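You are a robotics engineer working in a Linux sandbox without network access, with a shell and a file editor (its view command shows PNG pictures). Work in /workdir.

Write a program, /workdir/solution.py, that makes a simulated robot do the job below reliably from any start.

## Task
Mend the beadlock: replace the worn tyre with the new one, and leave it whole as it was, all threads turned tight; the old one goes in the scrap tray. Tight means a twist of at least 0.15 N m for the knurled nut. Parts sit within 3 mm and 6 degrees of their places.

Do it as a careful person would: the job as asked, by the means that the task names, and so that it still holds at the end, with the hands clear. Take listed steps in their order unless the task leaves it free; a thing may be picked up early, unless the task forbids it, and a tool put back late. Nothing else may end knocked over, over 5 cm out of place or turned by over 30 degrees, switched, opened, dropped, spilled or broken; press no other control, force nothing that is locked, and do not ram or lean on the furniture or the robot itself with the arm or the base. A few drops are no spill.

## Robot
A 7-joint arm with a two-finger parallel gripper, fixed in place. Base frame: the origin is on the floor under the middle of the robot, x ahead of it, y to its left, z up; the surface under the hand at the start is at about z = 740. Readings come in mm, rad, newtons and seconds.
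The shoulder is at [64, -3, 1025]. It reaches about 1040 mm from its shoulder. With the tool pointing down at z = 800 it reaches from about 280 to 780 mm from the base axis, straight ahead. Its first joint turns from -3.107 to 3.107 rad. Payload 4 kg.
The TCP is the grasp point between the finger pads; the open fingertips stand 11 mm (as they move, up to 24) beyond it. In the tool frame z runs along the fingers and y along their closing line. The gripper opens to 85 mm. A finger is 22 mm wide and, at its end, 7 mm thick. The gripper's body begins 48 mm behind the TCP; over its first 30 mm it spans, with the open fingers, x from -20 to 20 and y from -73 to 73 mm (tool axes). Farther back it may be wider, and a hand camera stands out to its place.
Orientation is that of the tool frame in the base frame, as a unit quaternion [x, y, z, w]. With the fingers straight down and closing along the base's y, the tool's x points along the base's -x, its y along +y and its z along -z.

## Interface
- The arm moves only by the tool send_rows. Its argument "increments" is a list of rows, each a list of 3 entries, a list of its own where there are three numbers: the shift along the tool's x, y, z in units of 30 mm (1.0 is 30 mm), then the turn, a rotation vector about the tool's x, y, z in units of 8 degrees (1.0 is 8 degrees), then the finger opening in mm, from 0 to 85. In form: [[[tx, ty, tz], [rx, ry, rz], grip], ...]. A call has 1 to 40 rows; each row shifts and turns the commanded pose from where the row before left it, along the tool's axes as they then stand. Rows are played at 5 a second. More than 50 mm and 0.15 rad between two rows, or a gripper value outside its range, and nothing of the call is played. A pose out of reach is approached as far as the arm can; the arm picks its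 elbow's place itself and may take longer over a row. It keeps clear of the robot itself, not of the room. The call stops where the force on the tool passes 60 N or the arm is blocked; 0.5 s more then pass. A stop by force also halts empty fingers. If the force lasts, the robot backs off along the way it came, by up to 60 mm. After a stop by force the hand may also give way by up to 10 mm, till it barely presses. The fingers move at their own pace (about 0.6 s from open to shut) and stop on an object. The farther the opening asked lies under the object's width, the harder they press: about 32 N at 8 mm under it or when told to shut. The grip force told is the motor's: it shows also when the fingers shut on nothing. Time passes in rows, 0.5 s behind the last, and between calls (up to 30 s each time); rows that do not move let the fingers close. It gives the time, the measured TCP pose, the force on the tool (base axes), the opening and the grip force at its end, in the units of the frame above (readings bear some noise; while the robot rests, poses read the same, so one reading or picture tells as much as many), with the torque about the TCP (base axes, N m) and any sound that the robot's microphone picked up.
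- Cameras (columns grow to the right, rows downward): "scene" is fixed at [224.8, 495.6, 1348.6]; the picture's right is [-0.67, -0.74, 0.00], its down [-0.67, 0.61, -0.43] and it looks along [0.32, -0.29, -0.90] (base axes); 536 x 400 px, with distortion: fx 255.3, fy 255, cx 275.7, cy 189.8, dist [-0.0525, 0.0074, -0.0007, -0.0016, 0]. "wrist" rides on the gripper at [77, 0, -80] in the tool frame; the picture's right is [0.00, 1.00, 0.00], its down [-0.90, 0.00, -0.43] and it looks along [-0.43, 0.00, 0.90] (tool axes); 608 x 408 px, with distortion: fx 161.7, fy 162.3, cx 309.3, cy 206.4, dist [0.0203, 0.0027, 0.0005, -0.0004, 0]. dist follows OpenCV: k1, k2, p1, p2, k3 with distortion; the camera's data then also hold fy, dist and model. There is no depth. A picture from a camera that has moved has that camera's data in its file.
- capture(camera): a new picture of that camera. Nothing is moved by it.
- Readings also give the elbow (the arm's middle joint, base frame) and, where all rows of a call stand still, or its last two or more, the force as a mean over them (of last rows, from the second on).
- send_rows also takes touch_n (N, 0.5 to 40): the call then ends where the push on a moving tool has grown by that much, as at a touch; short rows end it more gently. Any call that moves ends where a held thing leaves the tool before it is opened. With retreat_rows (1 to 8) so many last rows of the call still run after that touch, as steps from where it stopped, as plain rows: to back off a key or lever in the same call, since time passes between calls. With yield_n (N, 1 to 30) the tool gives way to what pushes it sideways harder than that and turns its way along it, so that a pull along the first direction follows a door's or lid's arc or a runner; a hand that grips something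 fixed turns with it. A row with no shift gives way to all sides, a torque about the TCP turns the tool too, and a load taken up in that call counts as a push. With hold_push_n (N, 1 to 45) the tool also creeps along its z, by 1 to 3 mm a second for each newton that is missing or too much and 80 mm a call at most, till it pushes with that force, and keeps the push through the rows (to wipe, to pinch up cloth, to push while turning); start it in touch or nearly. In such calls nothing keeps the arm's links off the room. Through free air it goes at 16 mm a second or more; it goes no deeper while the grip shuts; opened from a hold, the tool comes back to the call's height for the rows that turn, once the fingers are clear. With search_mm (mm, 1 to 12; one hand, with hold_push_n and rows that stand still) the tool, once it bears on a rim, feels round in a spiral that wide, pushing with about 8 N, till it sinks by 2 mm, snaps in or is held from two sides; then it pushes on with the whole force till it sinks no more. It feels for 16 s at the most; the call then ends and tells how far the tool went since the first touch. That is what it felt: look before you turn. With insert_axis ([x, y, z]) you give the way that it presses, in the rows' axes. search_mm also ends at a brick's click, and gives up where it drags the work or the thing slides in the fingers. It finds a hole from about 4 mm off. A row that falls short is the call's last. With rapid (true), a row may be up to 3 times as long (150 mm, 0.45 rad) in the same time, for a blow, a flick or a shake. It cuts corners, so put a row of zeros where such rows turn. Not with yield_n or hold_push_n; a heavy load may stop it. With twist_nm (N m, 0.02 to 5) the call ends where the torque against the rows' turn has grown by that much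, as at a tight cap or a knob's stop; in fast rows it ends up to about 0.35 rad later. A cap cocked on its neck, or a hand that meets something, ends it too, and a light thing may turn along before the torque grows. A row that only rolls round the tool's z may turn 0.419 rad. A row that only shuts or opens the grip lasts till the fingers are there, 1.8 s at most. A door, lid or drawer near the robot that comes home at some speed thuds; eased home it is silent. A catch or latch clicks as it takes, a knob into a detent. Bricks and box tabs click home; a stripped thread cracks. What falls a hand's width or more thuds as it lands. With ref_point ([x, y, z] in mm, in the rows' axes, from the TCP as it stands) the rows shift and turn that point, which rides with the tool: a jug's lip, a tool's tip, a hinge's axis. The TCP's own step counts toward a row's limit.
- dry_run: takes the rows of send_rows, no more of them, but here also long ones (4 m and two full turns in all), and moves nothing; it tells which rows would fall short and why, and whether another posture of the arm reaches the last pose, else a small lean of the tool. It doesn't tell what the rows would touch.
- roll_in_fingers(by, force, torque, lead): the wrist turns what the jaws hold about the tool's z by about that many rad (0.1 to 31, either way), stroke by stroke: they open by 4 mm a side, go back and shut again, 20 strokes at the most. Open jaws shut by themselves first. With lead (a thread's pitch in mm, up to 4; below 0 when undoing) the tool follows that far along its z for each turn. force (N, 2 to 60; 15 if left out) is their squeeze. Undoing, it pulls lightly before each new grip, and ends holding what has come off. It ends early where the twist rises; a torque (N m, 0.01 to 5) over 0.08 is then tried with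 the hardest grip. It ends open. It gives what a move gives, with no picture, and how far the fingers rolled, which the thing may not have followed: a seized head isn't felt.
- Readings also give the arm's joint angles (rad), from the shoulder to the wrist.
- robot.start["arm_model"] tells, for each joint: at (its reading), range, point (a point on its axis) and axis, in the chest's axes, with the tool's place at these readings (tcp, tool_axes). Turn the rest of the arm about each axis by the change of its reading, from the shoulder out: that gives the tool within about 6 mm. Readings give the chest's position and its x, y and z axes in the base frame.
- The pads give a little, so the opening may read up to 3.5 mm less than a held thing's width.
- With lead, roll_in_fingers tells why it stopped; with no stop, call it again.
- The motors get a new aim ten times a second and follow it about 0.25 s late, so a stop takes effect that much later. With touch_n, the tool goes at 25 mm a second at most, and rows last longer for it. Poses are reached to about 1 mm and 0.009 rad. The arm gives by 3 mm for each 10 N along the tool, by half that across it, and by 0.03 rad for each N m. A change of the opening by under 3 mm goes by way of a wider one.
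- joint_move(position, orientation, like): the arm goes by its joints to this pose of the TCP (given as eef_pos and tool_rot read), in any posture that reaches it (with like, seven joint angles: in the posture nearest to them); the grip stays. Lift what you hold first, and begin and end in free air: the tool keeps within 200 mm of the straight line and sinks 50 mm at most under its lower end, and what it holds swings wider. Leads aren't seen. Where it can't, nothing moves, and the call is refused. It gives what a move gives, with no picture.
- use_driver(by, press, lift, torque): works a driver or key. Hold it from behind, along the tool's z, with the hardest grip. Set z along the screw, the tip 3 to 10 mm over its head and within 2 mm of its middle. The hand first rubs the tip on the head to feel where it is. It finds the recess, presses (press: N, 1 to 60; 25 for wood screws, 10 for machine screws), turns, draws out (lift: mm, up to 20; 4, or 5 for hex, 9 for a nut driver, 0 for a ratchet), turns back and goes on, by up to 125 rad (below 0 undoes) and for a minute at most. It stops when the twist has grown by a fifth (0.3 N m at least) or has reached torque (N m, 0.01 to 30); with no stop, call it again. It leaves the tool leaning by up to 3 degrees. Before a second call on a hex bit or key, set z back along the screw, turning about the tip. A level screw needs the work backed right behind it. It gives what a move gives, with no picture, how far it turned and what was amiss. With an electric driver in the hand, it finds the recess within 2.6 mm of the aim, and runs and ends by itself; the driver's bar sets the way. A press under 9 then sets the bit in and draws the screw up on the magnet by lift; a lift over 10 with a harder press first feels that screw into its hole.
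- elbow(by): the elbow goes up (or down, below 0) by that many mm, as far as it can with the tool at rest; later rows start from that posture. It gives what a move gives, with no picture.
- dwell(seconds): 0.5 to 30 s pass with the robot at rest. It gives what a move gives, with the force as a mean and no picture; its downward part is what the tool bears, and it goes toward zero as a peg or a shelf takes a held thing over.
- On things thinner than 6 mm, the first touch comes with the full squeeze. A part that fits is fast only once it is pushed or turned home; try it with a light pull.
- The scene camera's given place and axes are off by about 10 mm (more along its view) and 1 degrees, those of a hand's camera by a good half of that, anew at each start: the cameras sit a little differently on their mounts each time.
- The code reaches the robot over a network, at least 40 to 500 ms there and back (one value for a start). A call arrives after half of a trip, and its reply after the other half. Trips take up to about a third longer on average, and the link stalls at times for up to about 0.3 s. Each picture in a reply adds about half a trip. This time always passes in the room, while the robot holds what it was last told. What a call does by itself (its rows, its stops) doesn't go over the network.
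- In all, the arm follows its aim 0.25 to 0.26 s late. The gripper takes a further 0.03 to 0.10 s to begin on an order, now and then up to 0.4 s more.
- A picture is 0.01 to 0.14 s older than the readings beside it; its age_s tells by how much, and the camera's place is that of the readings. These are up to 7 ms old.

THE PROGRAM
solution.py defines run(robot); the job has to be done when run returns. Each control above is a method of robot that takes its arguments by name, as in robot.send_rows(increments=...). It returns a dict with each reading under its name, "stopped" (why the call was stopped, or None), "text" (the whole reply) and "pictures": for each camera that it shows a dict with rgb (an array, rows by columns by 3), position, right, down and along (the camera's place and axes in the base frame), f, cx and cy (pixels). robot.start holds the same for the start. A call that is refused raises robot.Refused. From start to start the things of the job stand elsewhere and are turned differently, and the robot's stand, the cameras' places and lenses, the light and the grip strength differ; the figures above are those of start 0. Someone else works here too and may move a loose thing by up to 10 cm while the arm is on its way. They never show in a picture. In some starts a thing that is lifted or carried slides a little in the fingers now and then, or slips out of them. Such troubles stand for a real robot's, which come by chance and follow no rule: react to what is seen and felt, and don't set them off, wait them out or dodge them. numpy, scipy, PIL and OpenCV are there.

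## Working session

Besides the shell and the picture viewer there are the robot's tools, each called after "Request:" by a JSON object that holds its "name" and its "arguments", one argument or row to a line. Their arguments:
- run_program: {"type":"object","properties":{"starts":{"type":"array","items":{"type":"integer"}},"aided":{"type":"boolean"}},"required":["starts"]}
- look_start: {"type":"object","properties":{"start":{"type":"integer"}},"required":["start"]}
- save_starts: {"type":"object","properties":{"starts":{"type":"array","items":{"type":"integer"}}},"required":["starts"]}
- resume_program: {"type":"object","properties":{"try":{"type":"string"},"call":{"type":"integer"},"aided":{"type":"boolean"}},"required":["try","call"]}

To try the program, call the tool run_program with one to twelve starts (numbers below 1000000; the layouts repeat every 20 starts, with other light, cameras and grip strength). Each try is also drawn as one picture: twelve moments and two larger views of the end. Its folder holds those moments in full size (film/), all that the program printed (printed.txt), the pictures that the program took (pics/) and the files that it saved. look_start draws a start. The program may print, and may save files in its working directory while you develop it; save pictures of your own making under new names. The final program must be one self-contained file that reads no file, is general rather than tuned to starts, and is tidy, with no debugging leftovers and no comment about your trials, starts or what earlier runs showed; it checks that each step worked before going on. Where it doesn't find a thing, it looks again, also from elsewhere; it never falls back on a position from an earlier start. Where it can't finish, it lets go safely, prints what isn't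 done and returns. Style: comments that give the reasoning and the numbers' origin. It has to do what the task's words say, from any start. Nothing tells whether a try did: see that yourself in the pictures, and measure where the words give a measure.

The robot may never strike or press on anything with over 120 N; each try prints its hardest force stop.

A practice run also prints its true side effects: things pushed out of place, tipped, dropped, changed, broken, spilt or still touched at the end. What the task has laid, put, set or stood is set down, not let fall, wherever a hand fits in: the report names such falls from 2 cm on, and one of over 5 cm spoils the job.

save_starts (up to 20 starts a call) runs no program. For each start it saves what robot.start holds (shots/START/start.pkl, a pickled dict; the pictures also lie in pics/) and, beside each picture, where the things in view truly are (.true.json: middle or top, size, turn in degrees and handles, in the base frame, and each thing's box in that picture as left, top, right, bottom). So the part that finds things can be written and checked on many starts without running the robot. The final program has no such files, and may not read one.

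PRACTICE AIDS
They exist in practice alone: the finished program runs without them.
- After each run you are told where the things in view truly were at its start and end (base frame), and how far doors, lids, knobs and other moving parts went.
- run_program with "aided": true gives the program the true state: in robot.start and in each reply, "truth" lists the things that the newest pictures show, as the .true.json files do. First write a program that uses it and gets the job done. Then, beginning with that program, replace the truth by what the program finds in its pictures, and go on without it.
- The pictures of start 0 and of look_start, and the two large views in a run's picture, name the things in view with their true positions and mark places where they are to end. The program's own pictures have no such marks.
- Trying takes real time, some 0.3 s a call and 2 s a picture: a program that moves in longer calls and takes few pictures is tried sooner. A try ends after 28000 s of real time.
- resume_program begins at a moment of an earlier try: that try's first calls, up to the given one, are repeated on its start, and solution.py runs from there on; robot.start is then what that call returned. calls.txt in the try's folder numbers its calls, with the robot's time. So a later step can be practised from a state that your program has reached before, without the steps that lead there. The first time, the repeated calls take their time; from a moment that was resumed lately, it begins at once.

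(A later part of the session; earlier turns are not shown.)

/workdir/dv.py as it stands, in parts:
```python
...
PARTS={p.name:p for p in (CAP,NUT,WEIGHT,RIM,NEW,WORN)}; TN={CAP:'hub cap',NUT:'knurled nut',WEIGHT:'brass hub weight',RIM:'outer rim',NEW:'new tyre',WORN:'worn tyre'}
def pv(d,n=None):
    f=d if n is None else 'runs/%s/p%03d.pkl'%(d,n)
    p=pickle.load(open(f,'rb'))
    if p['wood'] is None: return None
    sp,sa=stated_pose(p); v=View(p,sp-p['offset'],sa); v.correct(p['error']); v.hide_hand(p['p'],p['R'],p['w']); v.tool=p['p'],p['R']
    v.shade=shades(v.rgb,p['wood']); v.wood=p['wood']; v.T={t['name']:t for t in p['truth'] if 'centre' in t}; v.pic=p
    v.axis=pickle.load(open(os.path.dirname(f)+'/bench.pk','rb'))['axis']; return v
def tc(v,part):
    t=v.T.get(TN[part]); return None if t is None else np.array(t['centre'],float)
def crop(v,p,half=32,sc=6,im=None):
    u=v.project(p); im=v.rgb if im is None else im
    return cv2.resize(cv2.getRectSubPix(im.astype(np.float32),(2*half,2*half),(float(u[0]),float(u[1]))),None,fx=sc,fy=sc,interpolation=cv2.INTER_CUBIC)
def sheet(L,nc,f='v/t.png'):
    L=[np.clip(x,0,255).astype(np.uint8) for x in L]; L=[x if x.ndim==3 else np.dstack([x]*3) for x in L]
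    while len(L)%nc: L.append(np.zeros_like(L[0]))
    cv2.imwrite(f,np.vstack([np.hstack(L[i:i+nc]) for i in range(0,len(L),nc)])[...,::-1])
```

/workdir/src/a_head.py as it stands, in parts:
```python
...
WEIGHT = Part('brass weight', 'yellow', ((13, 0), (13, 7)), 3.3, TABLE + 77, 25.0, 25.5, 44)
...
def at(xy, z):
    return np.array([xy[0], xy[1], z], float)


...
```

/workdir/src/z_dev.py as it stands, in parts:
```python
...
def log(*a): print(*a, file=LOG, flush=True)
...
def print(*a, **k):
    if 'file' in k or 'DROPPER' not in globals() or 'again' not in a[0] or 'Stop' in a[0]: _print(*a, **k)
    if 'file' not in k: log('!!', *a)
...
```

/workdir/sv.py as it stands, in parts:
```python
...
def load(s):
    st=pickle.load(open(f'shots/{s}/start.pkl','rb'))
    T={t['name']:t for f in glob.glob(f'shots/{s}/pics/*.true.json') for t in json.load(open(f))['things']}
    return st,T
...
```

```bash
cd /workdir; grep -n "" runs/031_start0/log.txt | sed -n '/^[0-9]*:14[0-9] /,$p' | cut -c1-220 | head -70
```

```text
190:140 t455 send 14r g85  -> 409.9 555.6 924.4 y0.25 F -0.5 0.1 -0.1 w85.1 
191:141 PIC inn[330,517,772] y1 t0 new[197,461,762] y83 t0 rim[258,353,751] y4 t0 wgt[398,417,743] y-11 t0 nut[226,577,745] y-142 t0 cap[331,397,746] y-29 t0 worn[336,520,791] y0 t14 tray[503,573,753] y35 t0
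192:142 t459 send 14r g85  -> 391.7 567.8 925.3 y1.82 F -0.1 0.1 -0.5 w85.1 
193:143 PIC inn[330,517,772] y1 t0 new[197,461,762] y83 t0 rim[258,353,751] y4 t0 wgt[398,417,743] y-11 t0 nut[226,577,745] y-142 t0 cap[331,397,746] y-29 t0 worn[336,520,791] y0 t14 tray[503,573,753] y35 t0
194:144 t463 send 14r g85  -> 380.4 549.6 925.3 y-2.89 F 0.4 -0.4 0.1 w85.1 
195:145 PIC inn[330,517,772] y1 t0 new[197,461,762] y83 t0 rim[258,353,751] y4 t0 wgt[398,417,743] y-11 t0 nut[226,577,745] y-142 t0 cap[331,397,746] y-29 t0 worn[336,520,791] y0 t14 tray[503,573,753] y35 t0
196:     find_fallen worn tyre = (335.4,520.0;767.2 tilt 13 az 31) 0.51 (5.2s)
197:146 t470 send 1r g85  -> 380.4 548.9 935.1 y-2.89 F 1.2 -0.2 0.0 w85.1 
198:147 t472 send 5r g85  -> 321.5 513.0 935.1 y-2.60 F -0.3 -0.4 -0.1 w85.1 
199:148 t473 send 2r g85  -> 321.5 513.1 934.9 y-2.60 F -0.1 0.1 0.1 w85.1 
200:149 PIC inn[330,517,772] y1 t0 new[197,461,762] y83 t0 rim[258,353,751] y4 t0 wgt[398,417,743] y-11 t0 nut[226,577,745] y-142 t0 cap[331,397,746] y-29 t0 worn[336,520,791] y0 t14 tray[503,573,753] y35 t0
201:150 t477 send 14r g85  -> 326.5 533.2 933.8 y2.11 F -0.1 0.1 -0.0 w85.1 
202:151 PIC inn[330,517,772] y1 t0 new[197,461,762] y83 t0 rim[258,353,751] y4 t0 wgt[398,417,743] y-11 t0 nut[226,577,745] y-142 t0 cap[331,397,746] y-29 t0 worn[336,520,791] y0 t14 tray[503,573,753] y35 t0
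203:152 t481 send 14r g85  -> 347.5 528.7 935.1 y0.54 F -0.0 0.0 -0.2 w85.1 
204:153 PIC inn[330,517,772] y1 t0 new[197,461,762] y83 t0 rim[258,353,751] y4 t0 wgt[398,417,743] y-11 t0 nut[226,577,745] y-142 t0 cap[331,397,746] y-29 t0 worn[336,520,791] y0 t14 tray[503,573,753] y35 t0
205:154 t485 send 14r g85  -> 342.5 508.3 934.7 y-1.03 F -0.3 0.0 0.1 w85.1 
206:155 PIC inn[330,517,772] y1 t0 new[197,461,762] y83 t0 rim[258,353,751] y4 t0 wgt[398,417,743] y-11 t0 nut[226,577,745] y-142 t0 cap[331,397,746] y-29 t0 worn[336,520,791] y0 t14 tray[503,573,753] y35 t0
207:     find_fallen worn tyre = (335.6,520.3;767.1 tilt 13 az 31) 0.51 (5.6s)
208:     examine worn tyre = (335.6,520.3;767.1 tilt 13 az 31) (11.1s)
209:     best_yaw worn tyre (335.6,520.3;767.1 tilt 13 az 31) = -1.01 
210:156 t492 send 1r g85  -> 342.4 508.7 954.4 y-1.03 F 0.3 0.6 -0.3 w85.1 
211:157 t494 send 4r g48  -> 303.3 499.1 955.8 y-1.01 F -0.1 -0.1 0.3 w48.4 
212:158 t496 send 5r g48  -> 302.4 497.7 866.5 y-1.01 F 0.7 -0.6 0.4 w48.4 
213:159 t497 send 9r g48 touch_n=7 -> 301.5 497.9 858.0 y-1.01 F -0.7 -1.0 2.1 w48.1 stopped in row 4: TOUCH
214:160 t499 send 3r g48  -> 301.2 497.7 903.0 y-1.01 F -0.2 -0.2 -0.5 w48.4 
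215:!! worn tyre: a finger met something; trying again
216:>> scrap worn tyre
217:161 t500 send 1r g48  -> 301.9 497.6 925.3 y-1.01 F -0.6 -0.3 -0.4 w48.4 
218:162 t501 join  -> 299.9 496.8 924.9 y-1.01 F -0.8 -0.5 0.2 w48.4 
219:163 t502 send 4r g85  -> 338.3 505.9 925.4 y-1.26 F 0.3 -0.0 0.3 w85.1 
220:164 t504 send 2r g85  -> 338.2 505.8 925.4 y-1.26 F 0.1 -0.1 0.3 w85.1 
221:165 PIC inn[330,517,772] y1 t0 new[197,461,762] y83 t0 rim[258,353,751] y4 t0 wgt[398,417,743] y-11 t0 nut[226,577,745] y-142 t0 cap[331,397,746] y-29 t0 worn[336,520,791] y0 t14 tray[503,573,753] y35 t0
222:166 t508 send 14r g85  -> 347.8 525.4 925.4 y0.31 F 0.0 0.0 -0.1 w85.1 
223:167 PIC inn[330,517,772] y1 t0 new[197,461,762] y83 t0 rim[258,353,751] y4 t0 wgt[398,417,743] y-11 t0 nut[226,577,745] y-142 t0 cap[331,397,746] y-29 t0 worn[336,520,791] y0 t14 tray[503,573,753] y35 t0
224:168 t512 send 14r g85  -> 329.6 535.2 924.9 y1.88 F -0.0 -0.0 -0.2 w85.1 
225:169 PIC inn[330,517,772] y1 t0 new[197,461,762] y83 t0 rim[258,353,751] y4 t0 wgt[398,417,743] y-11 t0 nut[226,577,745] y-142 t0 cap[331,397,746] y-29 t0 worn[336,520,791] y0 t14 tray[503,573,753] y35 t0
226:170 t516 send 14r g85  -> 319.2 516.2 925.1 y-2.84 F -0.2 -0.3 -0.1 w85.1 
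227:171 PIC inn[330,517,772] y1 t0 new[197,461,762] y83 t0 rim[258,353,751] y4 t0 wgt[398,417,743] y-11 t0 nut[226,577,745] y-142 t0 cap[331,397,746] y-29 t0 worn[336,520,791] y0 t14 tray[503,573,753] y35 t0
228:     find_fallen worn tyre = (336.1,520.4;767.1 tilt 11 az 35) 0.50 (5.0s)
229:172 t522 send 1r g85  -> 319.3 515.9 935.4 y-2.84 F 0.8 0.2 -0.7 w85.1 
230:173 t524 send 5r g85  -> 321.1 511.4 934.9 y-2.54 F -0.5 -0.0 0.1 w85.1 
231:174 t525 send 2r g85  -> 321.2 511.4 935.1 y-2.54 F 0.0 -0.2 0.1 w85.1 
232:175 PIC inn[330,517,772] y1 t0 new[197,461,762] y83 t0 rim[258,353,751] y4 t0 wgt[398,417,743] y-11 t0 nut[226,577,745] y-142 t0 cap[331,397,746] y-29 t0 worn[336,520,791] y0 t14 tray[503,573,753] y35 t0
233:176 t530 send 14r g85  -> 326.0 533.0 935.4 y2.18 F 0.5 -0.1 -0.2 w85.1 
234:177 PIC inn[330,517,772] y1 t0 new[197,461,762] y83 t0 rim[258,353,751] y4 t0 wgt[398,417,743] y-11 t0 nut[226,577,745] y-142 t0 cap[331,397,746] y-29 t0 worn[336,520,791] y0 t14 tray[503,573,753] y35 t0
235:178 t534 send 14r g85  -> 346.6 529.8 934.4 y0.61 F -0.1 0.1 -0.3 w85.1 
236:179 PIC inn[330,517,772] y1 t0 new[197,461,762] y83 t0 rim[258,353,751] y4 t0 wgt[398,417,743] y-11 t0 nut[226,577,745] y-142 t0 cap[331,397,746] y-29 t0 worn[336,520,791] y0 t14 tray[503,573,753] y35 t0
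237:180 t538 send 14r g85  -> 342.5 508.0 935.2 y-0.97 F 0.1 0.2 -0.2 w85.1 
238:181 PIC inn[330,517,772] y1 t0 new[197,461,762] y83 t0 rim[258,353,751] y4 t0 wgt[398,417,743] y-11 t0 nut[226,577,745] y-142 t0 cap[331,397,746] y-29 t0 worn[336,520,791] y0 t14 tray[503,573,753] y35 t0
239:     find_fallen worn tyre = (335.7,520.3;767.0 tilt 11 az 33) 0.52 (5.8s)
240:     examine worn tyre = (335.7,520.3;767.0 tilt 11 az 33) (11.0s)
241:     best_yaw worn tyre (335.7,520.3;767.0 tilt 11 az 33) = -1.01 
242:182 t545 send 1r g85  -> 343.4 508.6 955.8 y-0.96 F -0.2 0.9 -0.3 w85.1 
243:183 t547 send 4r g48  -> 300.8 496.6 955.7 y-1.01 F -0.3 -0.5 0.1 w48.5 
244:184 t548 send 5r g48  -> 299.9 496.5 864.3 y-1.01 F -0.5 -0.5 0.0 w48.5 
245:185 t550 send 10r g48 touch_n=7 -> 300.4 497.7 857.1 y-1.01 F -1.1 0.4 0.3 w48.5 stopped in row 4: TOUCH
246:186 t552 send 4r g48  -> 297.4 495.1 901.1 y-1.01 F 0.5 -0.6 -0.7 w48.5 
247:!! worn tyre: a finger met something; trying again
248:>> scrap worn tyre
249:187 t553 send 1r g48  -> 296.9 495.7 925.1 y-1.01 F 0.2 0.1 0.5 w48.5 
250:188 t554 join  -> 297.6 496.4 924.5 y-1.01 F 0.6 0.8 0.5 w48.5 
251:189 t556 send 4r g85  -> 339.7 506.8 925.1 y-1.26 F -0.0 0.3 0.3 w85.1 
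252:190 t557 send 2r g85  -> 339.6 506.8 925.1 y-1.26 F 0.2 0.0 0.4 w85.1 
253:191 PIC inn[330,517,772] y1 t0 new[197,461,762] y83 t0 rim[258,353,751] y4 t0 wgt[398,417,743] y-11 t0 nut[226,577,745] y-142 t0 cap[331,397,746] y-29 t0 worn[336,520,791] y0 t14 tray[503,573,753] y35 t0
254:192 t561 send 14r g85  -> 348.6 526.4 923.8 y0.31 F 0.0 0.4 -0.1 w85.1 
255:193 PIC inn[330,517,772] y1 t0 new[197,461,762] y83 t0 rim[258,353,751] y4 t0 wgt[398,417,743] y-11 t0 nut[226,577,745] y-142 t0 cap[331,397,746] y-29 t0 worn[336,520,791] y0 t14 tray[503,573,753] y35 t0
256:194 t565 send 14r g85  -> 330.3 535.7 924.2 y1.87 F 0.1 0.1 0.2 w85.1 
257:195 PIC inn[330,517,772] y1 t0 new[197,461,762] y83 t0 rim[258,353,751] y4 t0 wgt[398,417,743] y-11 t0 nut[226,577,745] y-142 t0 cap[331,397,746] y-29 t0 worn[336,520,791] y0 t14 tray[503,573,753] y35 t0
258:196 t569 send 14r g85  -> 319.8 516.2 925.2 y-2.83 F 0.4 -0.1 0.1 w85.1 
259:197 PIC inn[330,517,772] y1 t0 new[197,461,762] y83 t0 rim[258,353,751] y4 t0 wgt[398,417,743] y-11 t0 nut[226,577,745] y-142 t0 cap[331,397,746] y-29 t0 worn[336,520,791] y0 t14 tray[503,573,753] y35 t0
```

```bash
cd /workdir; for s in 1 2; do python3 rv.py 031 $s 30; grep -n "find_fallen brass" runs/031_start$s/log.txt | head -8; done; grep -n -B3 -A3 "DROP" runs/031_start2/log.txt | cut -c1-200 | tail -30
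```

```text
== 031_start1
  66 nut true [393, -425, 820] r25 t41 | (392.7,-424.8;816.7 tilt 41 az 162) 0.59 0.58 
  66 knurled nut: it lies badly; laying it flat
  98 nut true [314, -442, 745] r104 t0 | (314.1,-442.0;740.0) 0.80 0.79 
  248 wgt true [419, -429, 843] r2 t38 | 412.5,-634.3;770.1 tilt 88 az 37 0.46x 0.30x 0.46x 0.32x 0.51x 0.38x 0.49x 0.37x 
  248 Stopped: the brass weight was not found.  
154:     find_fallen brass weight = (392.1,-608.8;758.9 tilt 43 az -150) 0.46 (5.3s)
164:     find_fallen brass weight = (396.0,-615.5;758.7 tilt 84 az 38) 0.30 (5.3s)
165:     find_fallen brass weight = (410.4,-631.9;760.4 tilt 44 az -150) 0.46 (5.3s)
176:     find_fallen brass weight = (405.7,-627.9;758.7 tilt 85 az 37) 0.32 (4.9s)
187:     find_fallen brass weight = (449.7,-687.4;762.2 tilt 55 az -153) 0.51 (4.8s)
197:     find_fallen brass weight = (450.9,-691.0;760.1 tilt 70 az -148) 0.38 (5.8s)
198:     find_fallen brass weight = (429.4,-660.1;759.5 tilt 53 az -150) 0.49 (5.8s)
209:     find_fallen brass weight = (424.7,-650.5;763.4 tilt 84 az 34) 0.37 (5.9s)
== 031_start2
  66 nut true [184, 496, 745] r85 t0 | (184.5,495.7;740.0) 0.69 0.71 
  237 wgt true [230, 567, 820] r0 t0 | 479.7,651.8;761.9 tilt 77 az 34 0.48x 0.31x 0.47x 0.30x 0.48x 0.31x 0.48x 0.35x 
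  237 Stopped: the brass weight was not found.  
138:     find_fallen brass weight = (461.5,628.8;760.8 tilt 63 az -68) 0.48 (5.5s)
148:     find_fallen brass weight = (457.1,625.1;760.9 tilt 85 az -52) 0.31 (5.3s)
149:     find_fallen brass weight = (398.9,583.8;758.7 tilt 72 az -53) 0.47 (5.4s)
160:     find_fallen brass weight = (401.7,581.8;761.8 tilt 85 az 123) 0.30 (5.0s)
171:     find_fallen brass weight = (432.2,605.9;759.3 tilt 70 az -59) 0.48 (5.1s)
181:     find_fallen brass weight = (442.1,612.5;767.3 tilt 81 az 122) 0.31 (4.8s)
182:     find_fallen brass weight = (386.9,577.2;763.5 tilt 65 az -56) 0.48 (4.8s)
193:     find_fallen brass weight = (399.3,584.3;759.0 tilt 87 az -56) 0.35 (5.9s)
59-44 t263 join  -> 230.7 566.1 905.0 y-1.70 F 0.2 -0.2 0.8 w28.9 
60-     free_spot knurled nut = (158.4,470.7;740.0) 
61-     best_yaw knurled nut (158.4,470.7;740.0) [-0.2] 0.00 = -1.48 
62:     DROP travel 25
63-45 t271 send 34r g0  -> 185.4 505.1 905.2 y0.73 F 0.0 -0.1 0.1 w0.0 heard: thud
64-!! knurled nut: it slipped out of the fingers; trying again
65-46 t273 send 3r g46  -> 185.4 505.1 905.2 y0.73 F -0.1 0.1 -0.0 w46.8 
--
119-87 t364 send 1r g44  -> 229.9 566.8 887.3 y-0.28 F 0.2 0.8 0.2 w44.7 
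120-88 t367 send 9r g44 touch_n=7 -> 230.3 567.1 841.3 y-0.28 F 0.2 0.2 0.0 w44.7 
121-89 t369 send 4r g0  -> 230.2 567.1 841.5 y-0.28 F -0.1 0.1 -0.1 w25.8 
122:     DROP lift 3
123-90 t372 send 12r g0  -> 230.3 566.4 868.2 y-0.28 F -0.1 0.0 0.1 w0.0 
124-!! brass weight: it slipped out of the fingers; trying again
125-91 t374 send 3r g44  -> 230.3 566.4 868.3 y-0.28 F -0.2 0.2 0.0 w44.2 
```

```bash
cd /workdir; cat > b.py <<'EOF'
from dv import *
import re
def rounds(d):
    """groups of four examine pictures, with the part sought"""
    R=[]; pics=[]
    for l in open('runs/%s/log.txt'%d):
        m=re.match(r'(\d+) PIC',l)
        if m: pics.append(int(m[1]))
        if 'find_fallen' in l:
            name=[k for k in PARTS if k in l][0]
            if not R or R[-1][1]!=pics[-4:]: R.append((name,pics[-4:],l.split('= ')[1].strip()))
    return R
if __name__=='__main__':
    L=[]
    for d,k in (('031_start1',2),('031_start2',2)):
        R=[r for r in rounds(d) if r[0]=='brass weight']; print(R[:3])
        for r in (R[0],):
            for n in r[1]:
                v=pv(d,n); c=tc(v,WEIGHT); print(n,c,v.position)
                if c is None: c=at(v.axis,830)
                L+= [crop(v,c,32,4),crop(v,c,32,4,np.dstack([v.shade['yellow']*v.clear*255]*3))]
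    sheet(L,4)
EOF
python3 b.py
```

```text
[('brass weight', [107, 109, 111, 113], '(392.1,-608.8;758.9 tilt 43 az -150) 0.46 (5.3s)'), ('brass weight', [116, 118, 120, 122], '(396.0,-615.5;758.7 tilt 84 az 38) 0.30 (5.3s)'), ('brass weight', [126, 128, 130, 132], '(405.7,-627.9;758.7 tilt 85 az 37) 0.32 (4.9s)')]
107 [ 419. -429.  843.] [ 369.75 -387.61  993.59]
109 [ 419. -429.  843.] [ 458.06 -473.28  994.28]
111 [ 419. -429.  843.] [ 545.12 -383.99  993.48]
113 [ 419. -429.  843.] [ 455.71 -297.82  995.09]
[('brass weight', [96, 98, 100, 102], '(461.5,628.8;760.8 tilt 63 az -68) 0.48 (5.5s)'), ('brass weight', [105, 107, 109, 111], '(457.1,625.1;760.9 tilt 85 az -52) 0.31 (5.3s)'), ('brass weight', [115, 117, 119, 121], '(401.7,581.8;761.8 tilt 85 az 123) 0.30 (5.0s)')]
96 [230. 567. 820.] [ 270.01  485.35 1007.32]
98 [230. 567. 820.] [ 312.3   606.91 1008.13]
100 [230. 567. 820.] [ 189.96  648.83 1007.04]
102 [230. 567. 820.] [ 149.28  528.28 1007.81]
```

View /workdir/v/t.png

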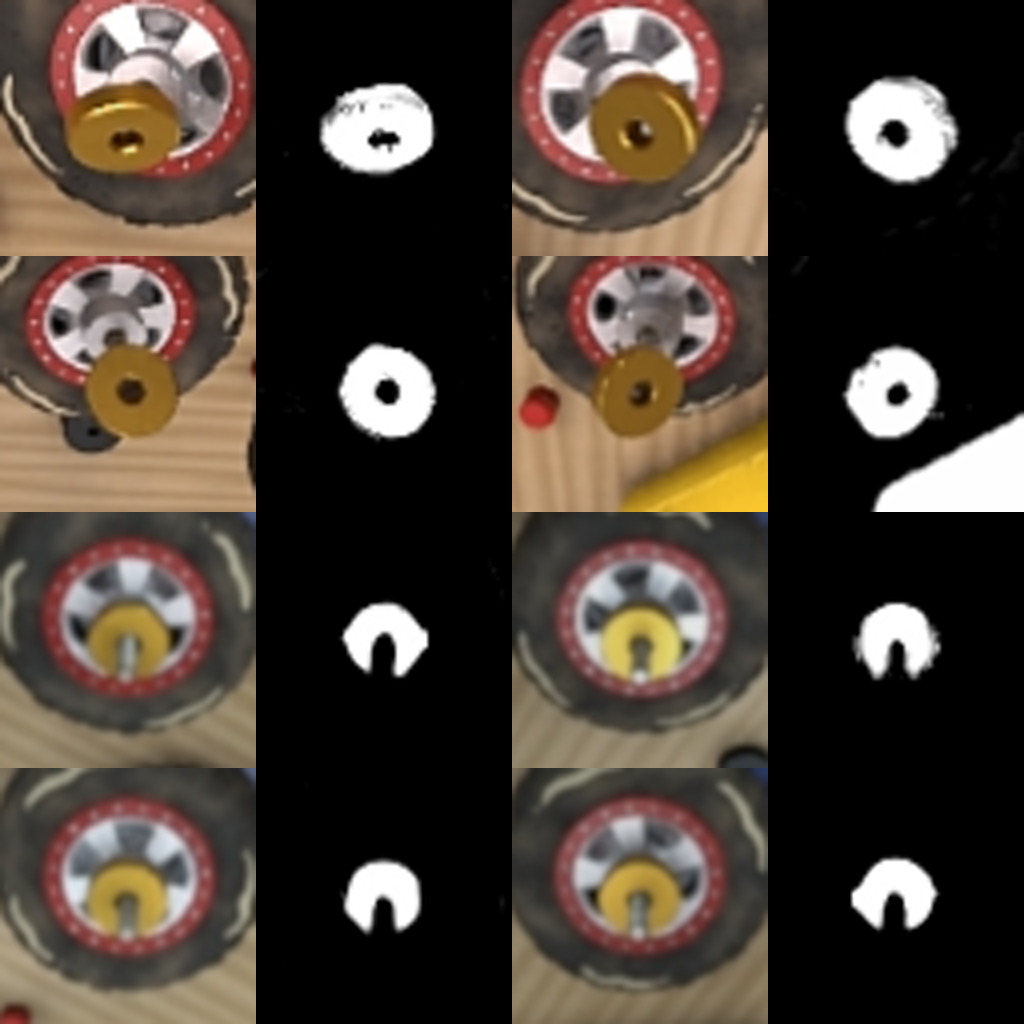

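```bash
cd /workdir; for s in 3 4; do python3 rv.py 031 $s 30; done; cat > c.py <<'EOF'
from b import *
L=[]
for d,nm in (('031_start3','outer rim'),('031_start4','worn tyre')):
    R=[r for r in rounds(d) if r[0]==nm]; print(*R[:7],sep='\n')
    r=R[1] if nm=='outer rim' else R[3]
    for n in r[1]:
        v=pv(d,n); c=tc(v,PARTS[nm]); print(n,c,v.position)
        if c is None: continue
        h=40 if nm=='outer rim' else 64
        L+= [cv2.resize(crop(v,c,h,4),(256,256)),cv2.resize(crop(v,c,h,4,np.dstack([v.shade[PARTS[nm].colour]*200*v.clear+55*(1-v.clear)]*3)),(256,256))]
sheet(L,4)
EOF
python3 c.py
```

```text
== 031_start3
  45 cap true [417, -330, 844] r0 t0 | (417.0,-330.3;838.8) 0.63 0.62 h-0.06/0.27
  95 nut true [332, -332, 745] r85 t0 | (332.0,-332.0;740.0) 0.67 0.70 
  141 wgt true [372, -251, 743] r91 t0 | (371.5,-251.2;740.0) 0.68 0.70 
  214 worn true [418, -330, 785] r1 t0 | (417.0,-330.3;759.6) 0.48 0.49 
  332 rim true [543, -288, 751] r133 t0 | 498.6,-311.4;767.2 tilt 50 az 36 0.48 0.37 0.16x 0.19x 0.27x 0.17x 0.18x 
  332 Stopped: the outer rim was not found.  
== 031_start4
  45 cap true [350, 346, 748] r122 t90 | (349.8,346.5;743.2 tilt 90 az -50) 0.78 0.70 h-0.01/0.31
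  45 hub cap: it lies badly; laying it flat
  76 cap true [381, 289, 746] r185 t0 | (381.6,288.8;740.0) 0.73 0.64 h-0.01/0.27
  129 wgt true [299, 451, 811] r35 t0 | (299.2,451.2;808.0) 0.66 0.58 
  129 brass weight: it lies badly; laying it flat
  164 wgt true [227, 406, 743] r120 t0 | (227.4,406.1;740.0) 0.69 0.68 
  223 worn true [305, 391, 793] r80 t90 | (305.4,389.8;770.4 tilt 90 az 46) 0.45 0.52 
  228 worn tyre: a finger met something
  284 worn true [328, 362, 767] r105 t172 | 346.7,359.0;734.1 tilt 23 az -24 0.40 0.39 0.27x 0.26x 0.21x 0.25x 0.19x 
  284 Stopped: the worn tyre was not found.  
('outer rim', [280, 282, 284, 286], '(543.3,-288.1;738.2 tilt 3 az 166) 0.48 (6.0s)')
('outer rim', [290, 292, 294, 296], '(542.8,-288.0;739.6 tilt 2 az 130) 0.37 (6.1s)')
('outer rim', [299, 301, 303, 305], '(507.1,-281.9;757.2 tilt 68 az 1) 0.19 (6.2s)')
('outer rim', [308, 310, 312, 314], '(512.2,-293.9;763.0 tilt 51 az 10) 0.27 (6.2s)')
('outer rim', [317, 319, 321, 323], '(537.1,-258.4;760.6 tilt 87 az -95) 0.17 (6.1s)')
('outer rim', [326, 328, 330, 332], '(498.6,-311.4;767.2 tilt 50 az 36) 0.18 (6.5s)')
290 [ 543. -288.  751.] [ 535.62 -180.63 1023.71]
292 [ 543. -288.  751.] [ 614.77 -289.17 1022.7 ]
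294 [ 543. -288.  751.] [ 506.72 -368.61 1022.52]
296 [ 543. -288.  751.] [ 426.57 -259.87 1023.1 ]
('worn tyre', [207, 209, 211, 213], '(305.6,390.9;769.7 tilt 83 az 48) 0.45 (5.9s)')
('worn tyre', [217, 219, 221, 223], '(305.4,389.8;770.4 tilt 90 az 46) 0.52 (6.1s)')
('worn tyre', [232, 234, 236, 238], '(305.2,392.3;770.0 tilt 89 az 45) 0.40 (6.0s)')
('worn tyre', [242, 244, 246, 248], '(306.1,392.5;770.0 tilt 87 az 44) 0.39 (6.1s)')
('worn tyre', [251, 253, 255, 257], '(475.1,269.9;772.1 tilt 40 az -98) 0.26 (6.3s)')
('worn tyre', [260, 262, 264, 266], '(341.4,356.4;735.7 tilt 15 az 142) 0.21 (6.4s)')
('worn tyre', [269, 271, 273, 275], '(233.3,539.4;714.5 tilt 60 az -3) 0.25 (6.4s)')
242 [305. 391. 792.] [191.18 305.31 825.36]
244 [305. 391. 792.] [182.25 416.84 882.71]
246 [305. 391. 792.] [290.75 393.67 952.71]
248 [305. 391. 792.] [303.57 276.87 894.42]
```

View /workdir/v/t.png

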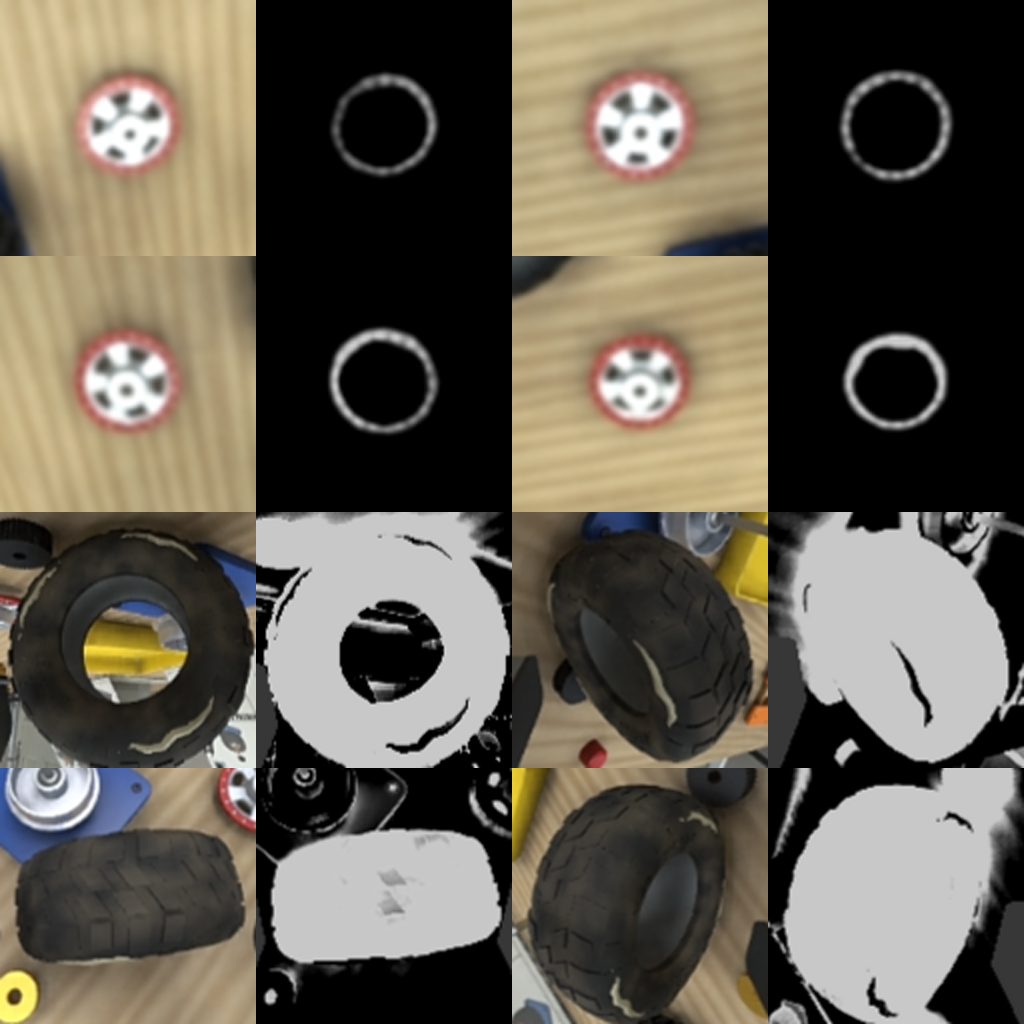

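```bash
cd /workdir; sed -n '/^223 PIC/,/^238 /p' runs/031_start4/log.txt | cut -c1-170; grep -h LANDED runs/029_*/log.txt | cut -c11-90 | sort | awk '{print}' | grep -i -E "tyre|rim" | cut -c1-80; sed -n '/^17[0-9] /,$p' runs/031_start5/log.txt | cut -c1-170 | tail -42
```

```text
223 PIC inn[330,467,772] y2 t0 new[180,515,762] y168 t0 rim[418,363,751] y-14 t0 wgt[227,406,743] y34 t0 nut[330,347,745] y159 t0 cap[381,289,746] y-121 t0 worn[305,391,7
     find_fallen worn tyre = (305.4,389.8;770.4 tilt 90 az 46) 0.52 (6.1s)
     examine worn tyre = (305.4,389.8;770.4 tilt 90 az 46) (12.2s)
     best_yaw worn tyre (305.4,389.8;770.4 tilt 90 az 46) = -0.55 
224 t611 send 1r g85  -> 317.3 380.5 955.1 y-0.73 F -0.4 0.0 -0.2 w85.4 
225 t614 send 12r g48  -> 360.2 425.8 956.1 y-0.69 F 0.6 0.3 -0.1 w48.4 out of reach, approached as far as the arm can: row 5 (row 5: joint 6 at its end (1 is at the shou
226 t616 send 7r g48  -> 372.0 435.7 819.0 y-0.69 F -0.4 0.3 0.1 w48.4 
227 t618 send 9r g48 touch_n=7 -> 355.0 421.3 782.4 y-0.69 F 1.6 0.0 3.2 w48.4 
228 t619 send 3r g48  -> 372.6 435.3 819.4 y-0.69 F -0.4 0.4 -0.2 w48.4 
!! worn tyre: a finger met something; trying again
>> scrap worn tyre
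229 t621 send 3r g48  -> 329.1 402.8 877.1 y-0.69 F 0.4 -0.7 0.1 w48.4 
230 t624 send 13r g85  -> 290.4 366.7 824.8 y-1.31 F 0.1 -0.3 0.2 w85.1 
231 t626 send 2r g85  -> 290.4 366.7 824.7 y-1.31 F -0.2 0.1 0.1 w85.1 
232 PIC inn[330,467,772] y2 t0 new[180,515,762] y168 t0 rim[418,363,751] y-14 t0 wgt[227,406,743] y34 t0 nut[330,347,745] y159 t0 cap[381,289,746] y-121 t0 worn[305,391,7
233 t629 send 14r g85  -> 298.3 380.9 838.2 y-0.02 F -0.2 -0.2 0.2 w85.1 
234 PIC inn[330,467,772] y2 t0 new[180,515,762] y168 t0 rim[418,363,751] y-14 t0 wgt[227,406,743] y34 t0 nut[330,347,745] y159 t0 cap[381,289,746] y-121 t0 worn[305,391,7
235 t633 send 14r g85  -> 282.4 394.4 834.7 y1.83 F -0.0 0.2 -0.1 w85.1 
236 PIC inn[330,467,772] y2 t0 new[180,515,762] y168 t0 rim[418,363,751] y-14 t0 wgt[227,406,743] y34 t0 nut[330,347,745] y159 t0 cap[381,289,746] y-121 t0 worn[305,391,7
237 t637 send 14r g85  -> 275.4 380.6 821.0 y3.12 F -0.0 0.0 0.3 w85.1 
238 PIC inn[330,467,772] y2 t0 new[180,515,762] y168 t0 rim[418,363,751] y-14 t0 wgt[227,406,743] y34 t0 nut[330,347,745] y159 t0 cap[381,289,746] y-121 t0 worn[305,391,7
new tyre back r 100 z 762.0 tilt 0 from hand 98 n 231
new tyre back r 200 z 762.0 tilt 0 from hand 232 n 233
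new tyre back r 21 z 827.0 tilt 62 from hand 29 n 206
new tyre back r 76 z 775.0 tilt 21 from hand 41 n 230
outer rim back r 0 z 806.0 tilt 0 from hand 1 n 132
outer rim back r 150 z 751.0 tilt 0 from hand 10 n 147
outer rim back r 238 z 751.0 tilt 0 from hand 92 n 122
outer rim off r 0 z 806.0 tilt 0 from hand 0 n 129
worn tyre off r 0 z 785.0 tilt 0 from hand 40 n 154
worn tyre off r 0 z 785.0 tilt 0 from hand 40 n 181
worn tyre off r 0 z 785.0 tilt 0 from hand 41 n 178
worn tyre off r 0 z 785.0 tilt 0 from hand 41 n 179
174 PIC inn[430,517,773] y0 t3 new[278,477,762] y26 t0 rim[437,501,829] y9 t59 wgt[327,577,743] y61 t0 nut[372,427,745] y-161 t0 cap[432,413,746] y-26 t0 worn[430,516,786
175 t560 send 14r g85  -> 448.0 510.2 934.9 y0.39 F 0.0 0.1 -0.3 w85.5 
176 PIC inn[430,517,773] y0 t3 new[278,477,762] y26 t0 rim[437,501,829] y9 t59 wgt[327,577,743] y61 t0 nut[372,427,745] y-161 t0 cap[432,413,746] y-26 t0 worn[430,516,786
177 t564 send 14r g85  -> 439.9 490.3 935.0 y-1.19 F -0.1 -0.1 0.3 w85.5 
178 PIC inn[430,517,773] y0 t3 new[278,477,762] y26 t0 rim[437,501,829] y9 t59 wgt[327,577,743] y61 t0 nut[372,427,745] y-161 t0 cap[432,413,746] y-26 t0 worn[430,516,786
     find_fallen outer rim = (435.8,505.8;820.7 tilt 59 az -68) 0.60 (5.8s)
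     examine outer rim = (435.8,505.8;820.7 tilt 59 az -68) (11.9s)
!! outer rim: it lies badly; laying it flat
     best_yaw outer rim (435.8,505.8;820.7 tilt 59 az -68) = -1.16 
179 t571 send 1r g85  -> 441.6 489.8 953.8 y-1.19 F -0.3 -0.2 -0.9 w85.5 
180 t574 send 10r g60  -> 484.2 387.0 955.2 y-1.13 F 0.1 -0.1 0.1 w60.7 
181 t576 send 6r g33  -> 457.3 446.6 864.3 y-1.13 F -0.1 0.2 0.6 w33.1 
182 t579 send 10r g33 touch_n=7 -> 445.1 482.7 843.5 y-1.13 F 0.4 -0.1 0.4 w33.1 
183 t581 send 4r g0  -> 445.2 482.4 843.9 y-1.13 F 0.7 -0.7 0.3 w20.5 
184 t584 send 10r g0 touch_n=15 -> 445.4 483.3 892.0 y-1.13 F 0.6 -0.3 -0.6 w20.0 
185 t585 send 1r g0  -> 445.5 483.3 904.8 y-1.13 F -0.4 -1.1 -1.1 w20.0 
186 t587 send 8r g0  -> 444.9 483.0 906.0 y-1.16 F -1.0 -0.7 -1.4 w20.0 
     free_spot outer rim = (318.2,360.9;740.0) 
     best_yaw outer rim (318.2,360.9;740.0) [-0.6] 0.00 = -0.61 
187 t590 send 8r g0  -> 312.6 360.0 906.1 y-0.61 F -0.2 -0.9 -0.8 w20.0 
188 PIC inn[430,517,772] y0 t0 new[278,477,762] y26 t0 rim[322,353,877] y37 t8 wgt[327,577,743] y61 t0 nut[372,427,745] y-161 t0 cap[432,413,746] y-26 t0 worn[430,517,785
     still_free outer rim (318.2,360.9;740.0) = False 
     free_spot outer rim = (394.2,352.9;740.0) 
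     best_yaw outer rim (394.2,352.9;740.0) [-0.7] 0.00 = -0.75 
189 t592 send 5r g0  -> 392.1 355.2 902.8 y-0.75 F 0.3 -0.1 -0.3 w20.0 
190 PIC inn[430,517,772] y0 t0 new[278,477,762] y26 t0 rim[400,348,872] y29 t4 nut[372,427,745] y-161 t0 cap[432,413,746] y-26 t0 worn[430,517,785] y0 t0 tray[594,423,753
     still_free outer rim (394.2,352.9;740.0) = False 
     free_spot outer rim = (462.2,352.9;740.0) 
     best_yaw outer rim (462.2,352.9;740.0) [-0.8] 0.00 = -0.84 
191 t595 send 5r g0  -> 462.1 352.7 905.0 y-0.84 F 0.2 -0.1 -0.2 w20.0 
192 PIC new[278,477,762] y26 t0 rim[469,345,874] y24 t4 wgt[327,577,743] y61 t0 nut[372,427,745] y-161 t0 cap[432,413,746] y-26 t0 worn[430,517,785] y0 t0 tray[594,423,75
     still_free outer rim (462.2,352.9;740.0) = False 
     free_spot outer rim = (258.2,580.9;740.0) 
     best_yaw outer rim (258.2,580.9;740.0) [-0.3] 0.00 = -0.85 
193 t599 send 13r g0  -> 257.9 582.0 905.3 y-0.85 F 0.2 0.3 -0.8 w20.0 
194 PIC inn[430,517,772] y0 t0 new[278,477,762] y26 t0 rim[265,574,874] y23 t4 wgt[327,577,743] y61 t0 nut[372,427,745] y-161 t0 cap[432,413,746] y-26 t0 worn[430,517,785
     still_free outer rim (258.2,580.9;740.0) = False 
!! Stopped: there is no free place for the outer rim.  Not done: take off the outer rim, put the worn tyre in the scrap tray, put on the new tyre, put on the outer rim, p
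195 t605 send 29r g0 touch_n=5.0 -> 258.7 583.8 782.3 y-0.85 F -0.7 0.9 0.2 w20.0 stopped in row 27: TOUCH
196 t607 send 3r g34  -> 257.7 583.7 782.4 y-0.85 F 0.2 0.3 0.1 w34.0 
197 t609 send 6r g34  -> 259.2 582.7 936.4 y-0.85 F 0.3 0.0 -0.3 w34.0 
198 t610 join  -> 259.0 584.0 934.2 y-0.85 F -0.7 -0.5 -0.1 w34.0 
```

```bash
cd /workdir; python3 - <<'EOF'
import pickle,glob,numpy as np
s=pickle.load(open(sorted(glob.glob('shots/*/start.pkl'))[0],'rb'))
m=s['arm_model']
for j in m['joints'] if 'joints' in m else m: print(j)
print({k:v for k,v in m.items() if k!='joints'})
EOF
grep -n -A6 "^225" runs/031_start4/calls.txt | cut -c1-400; grep -l "out of reach" runs/0[23]*/log.txt; grep "^225" runs/031_start4/log.txt
```

```text
at
range
point
axis
slides
tcp
tool_axes
{'at': [0.86533, 0.16965, 0.00908, 1.43484, -0.00157, 1.53694, 2.28464], 'range': [[-3.05433, 3.05433], [-2.19911, 2.19911], [-3.05433, 3.05433], [0.03491, 2.53073], [-3.05433, 3.05433], [-2.04204, 2.04204], [-3.05433, 3.05433]], 'point': [[60.0, 0.0, -128.4], [64.1, -3.5, 0.0], [92.0, 19.4, 207.4], [110.2, 50.7, 414.7], [241.9, 212.2, 407.7], [311.1, 292.3, 404.1], [311.0, 292.5, 236.7]], 'axis': [[0.0, 0.0, 1.0], [-0.7613, 0.6484, 0.0], [-0.1095, -0.1286, -0.9856], [-0.7555, 0.6551, -0.0015], [-0.6548, -0.7551, 0.0337], [-0.7555, 0.6551, 0.0001], [0.0, -0.0001, 1.0]], 'slides': [False, False, False, False, False, False, False], 'tcp': [311.0, 292.5, 94.6], 'tool_axes': [[-1.0, 0.0005, 0.0], [0.0005, 1.0, 0.0001], [0.0, 0.0001, -1.0]]}
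225:225 613.5 s send_rows
226-226 615.6 s send_rows
227-227 618.1 s send_rows
228-228 619.4 s send_rows
229-229 620.6 s send_rows
230-230 624.5 s send_rows
231-231 625.5 s send_rows
runs/031_start4/log.txt
225 t614 send 12r g48  -> 360.2 425.8 956.1 y-0.69 F 0.6 0.3 -0.1 w48.4 out of reach, approached as far as the arm can: row 5 (row 5: joint 6 at its end (1 is at the shoulder); short by 11.0 mm and 0.105 rad)
```

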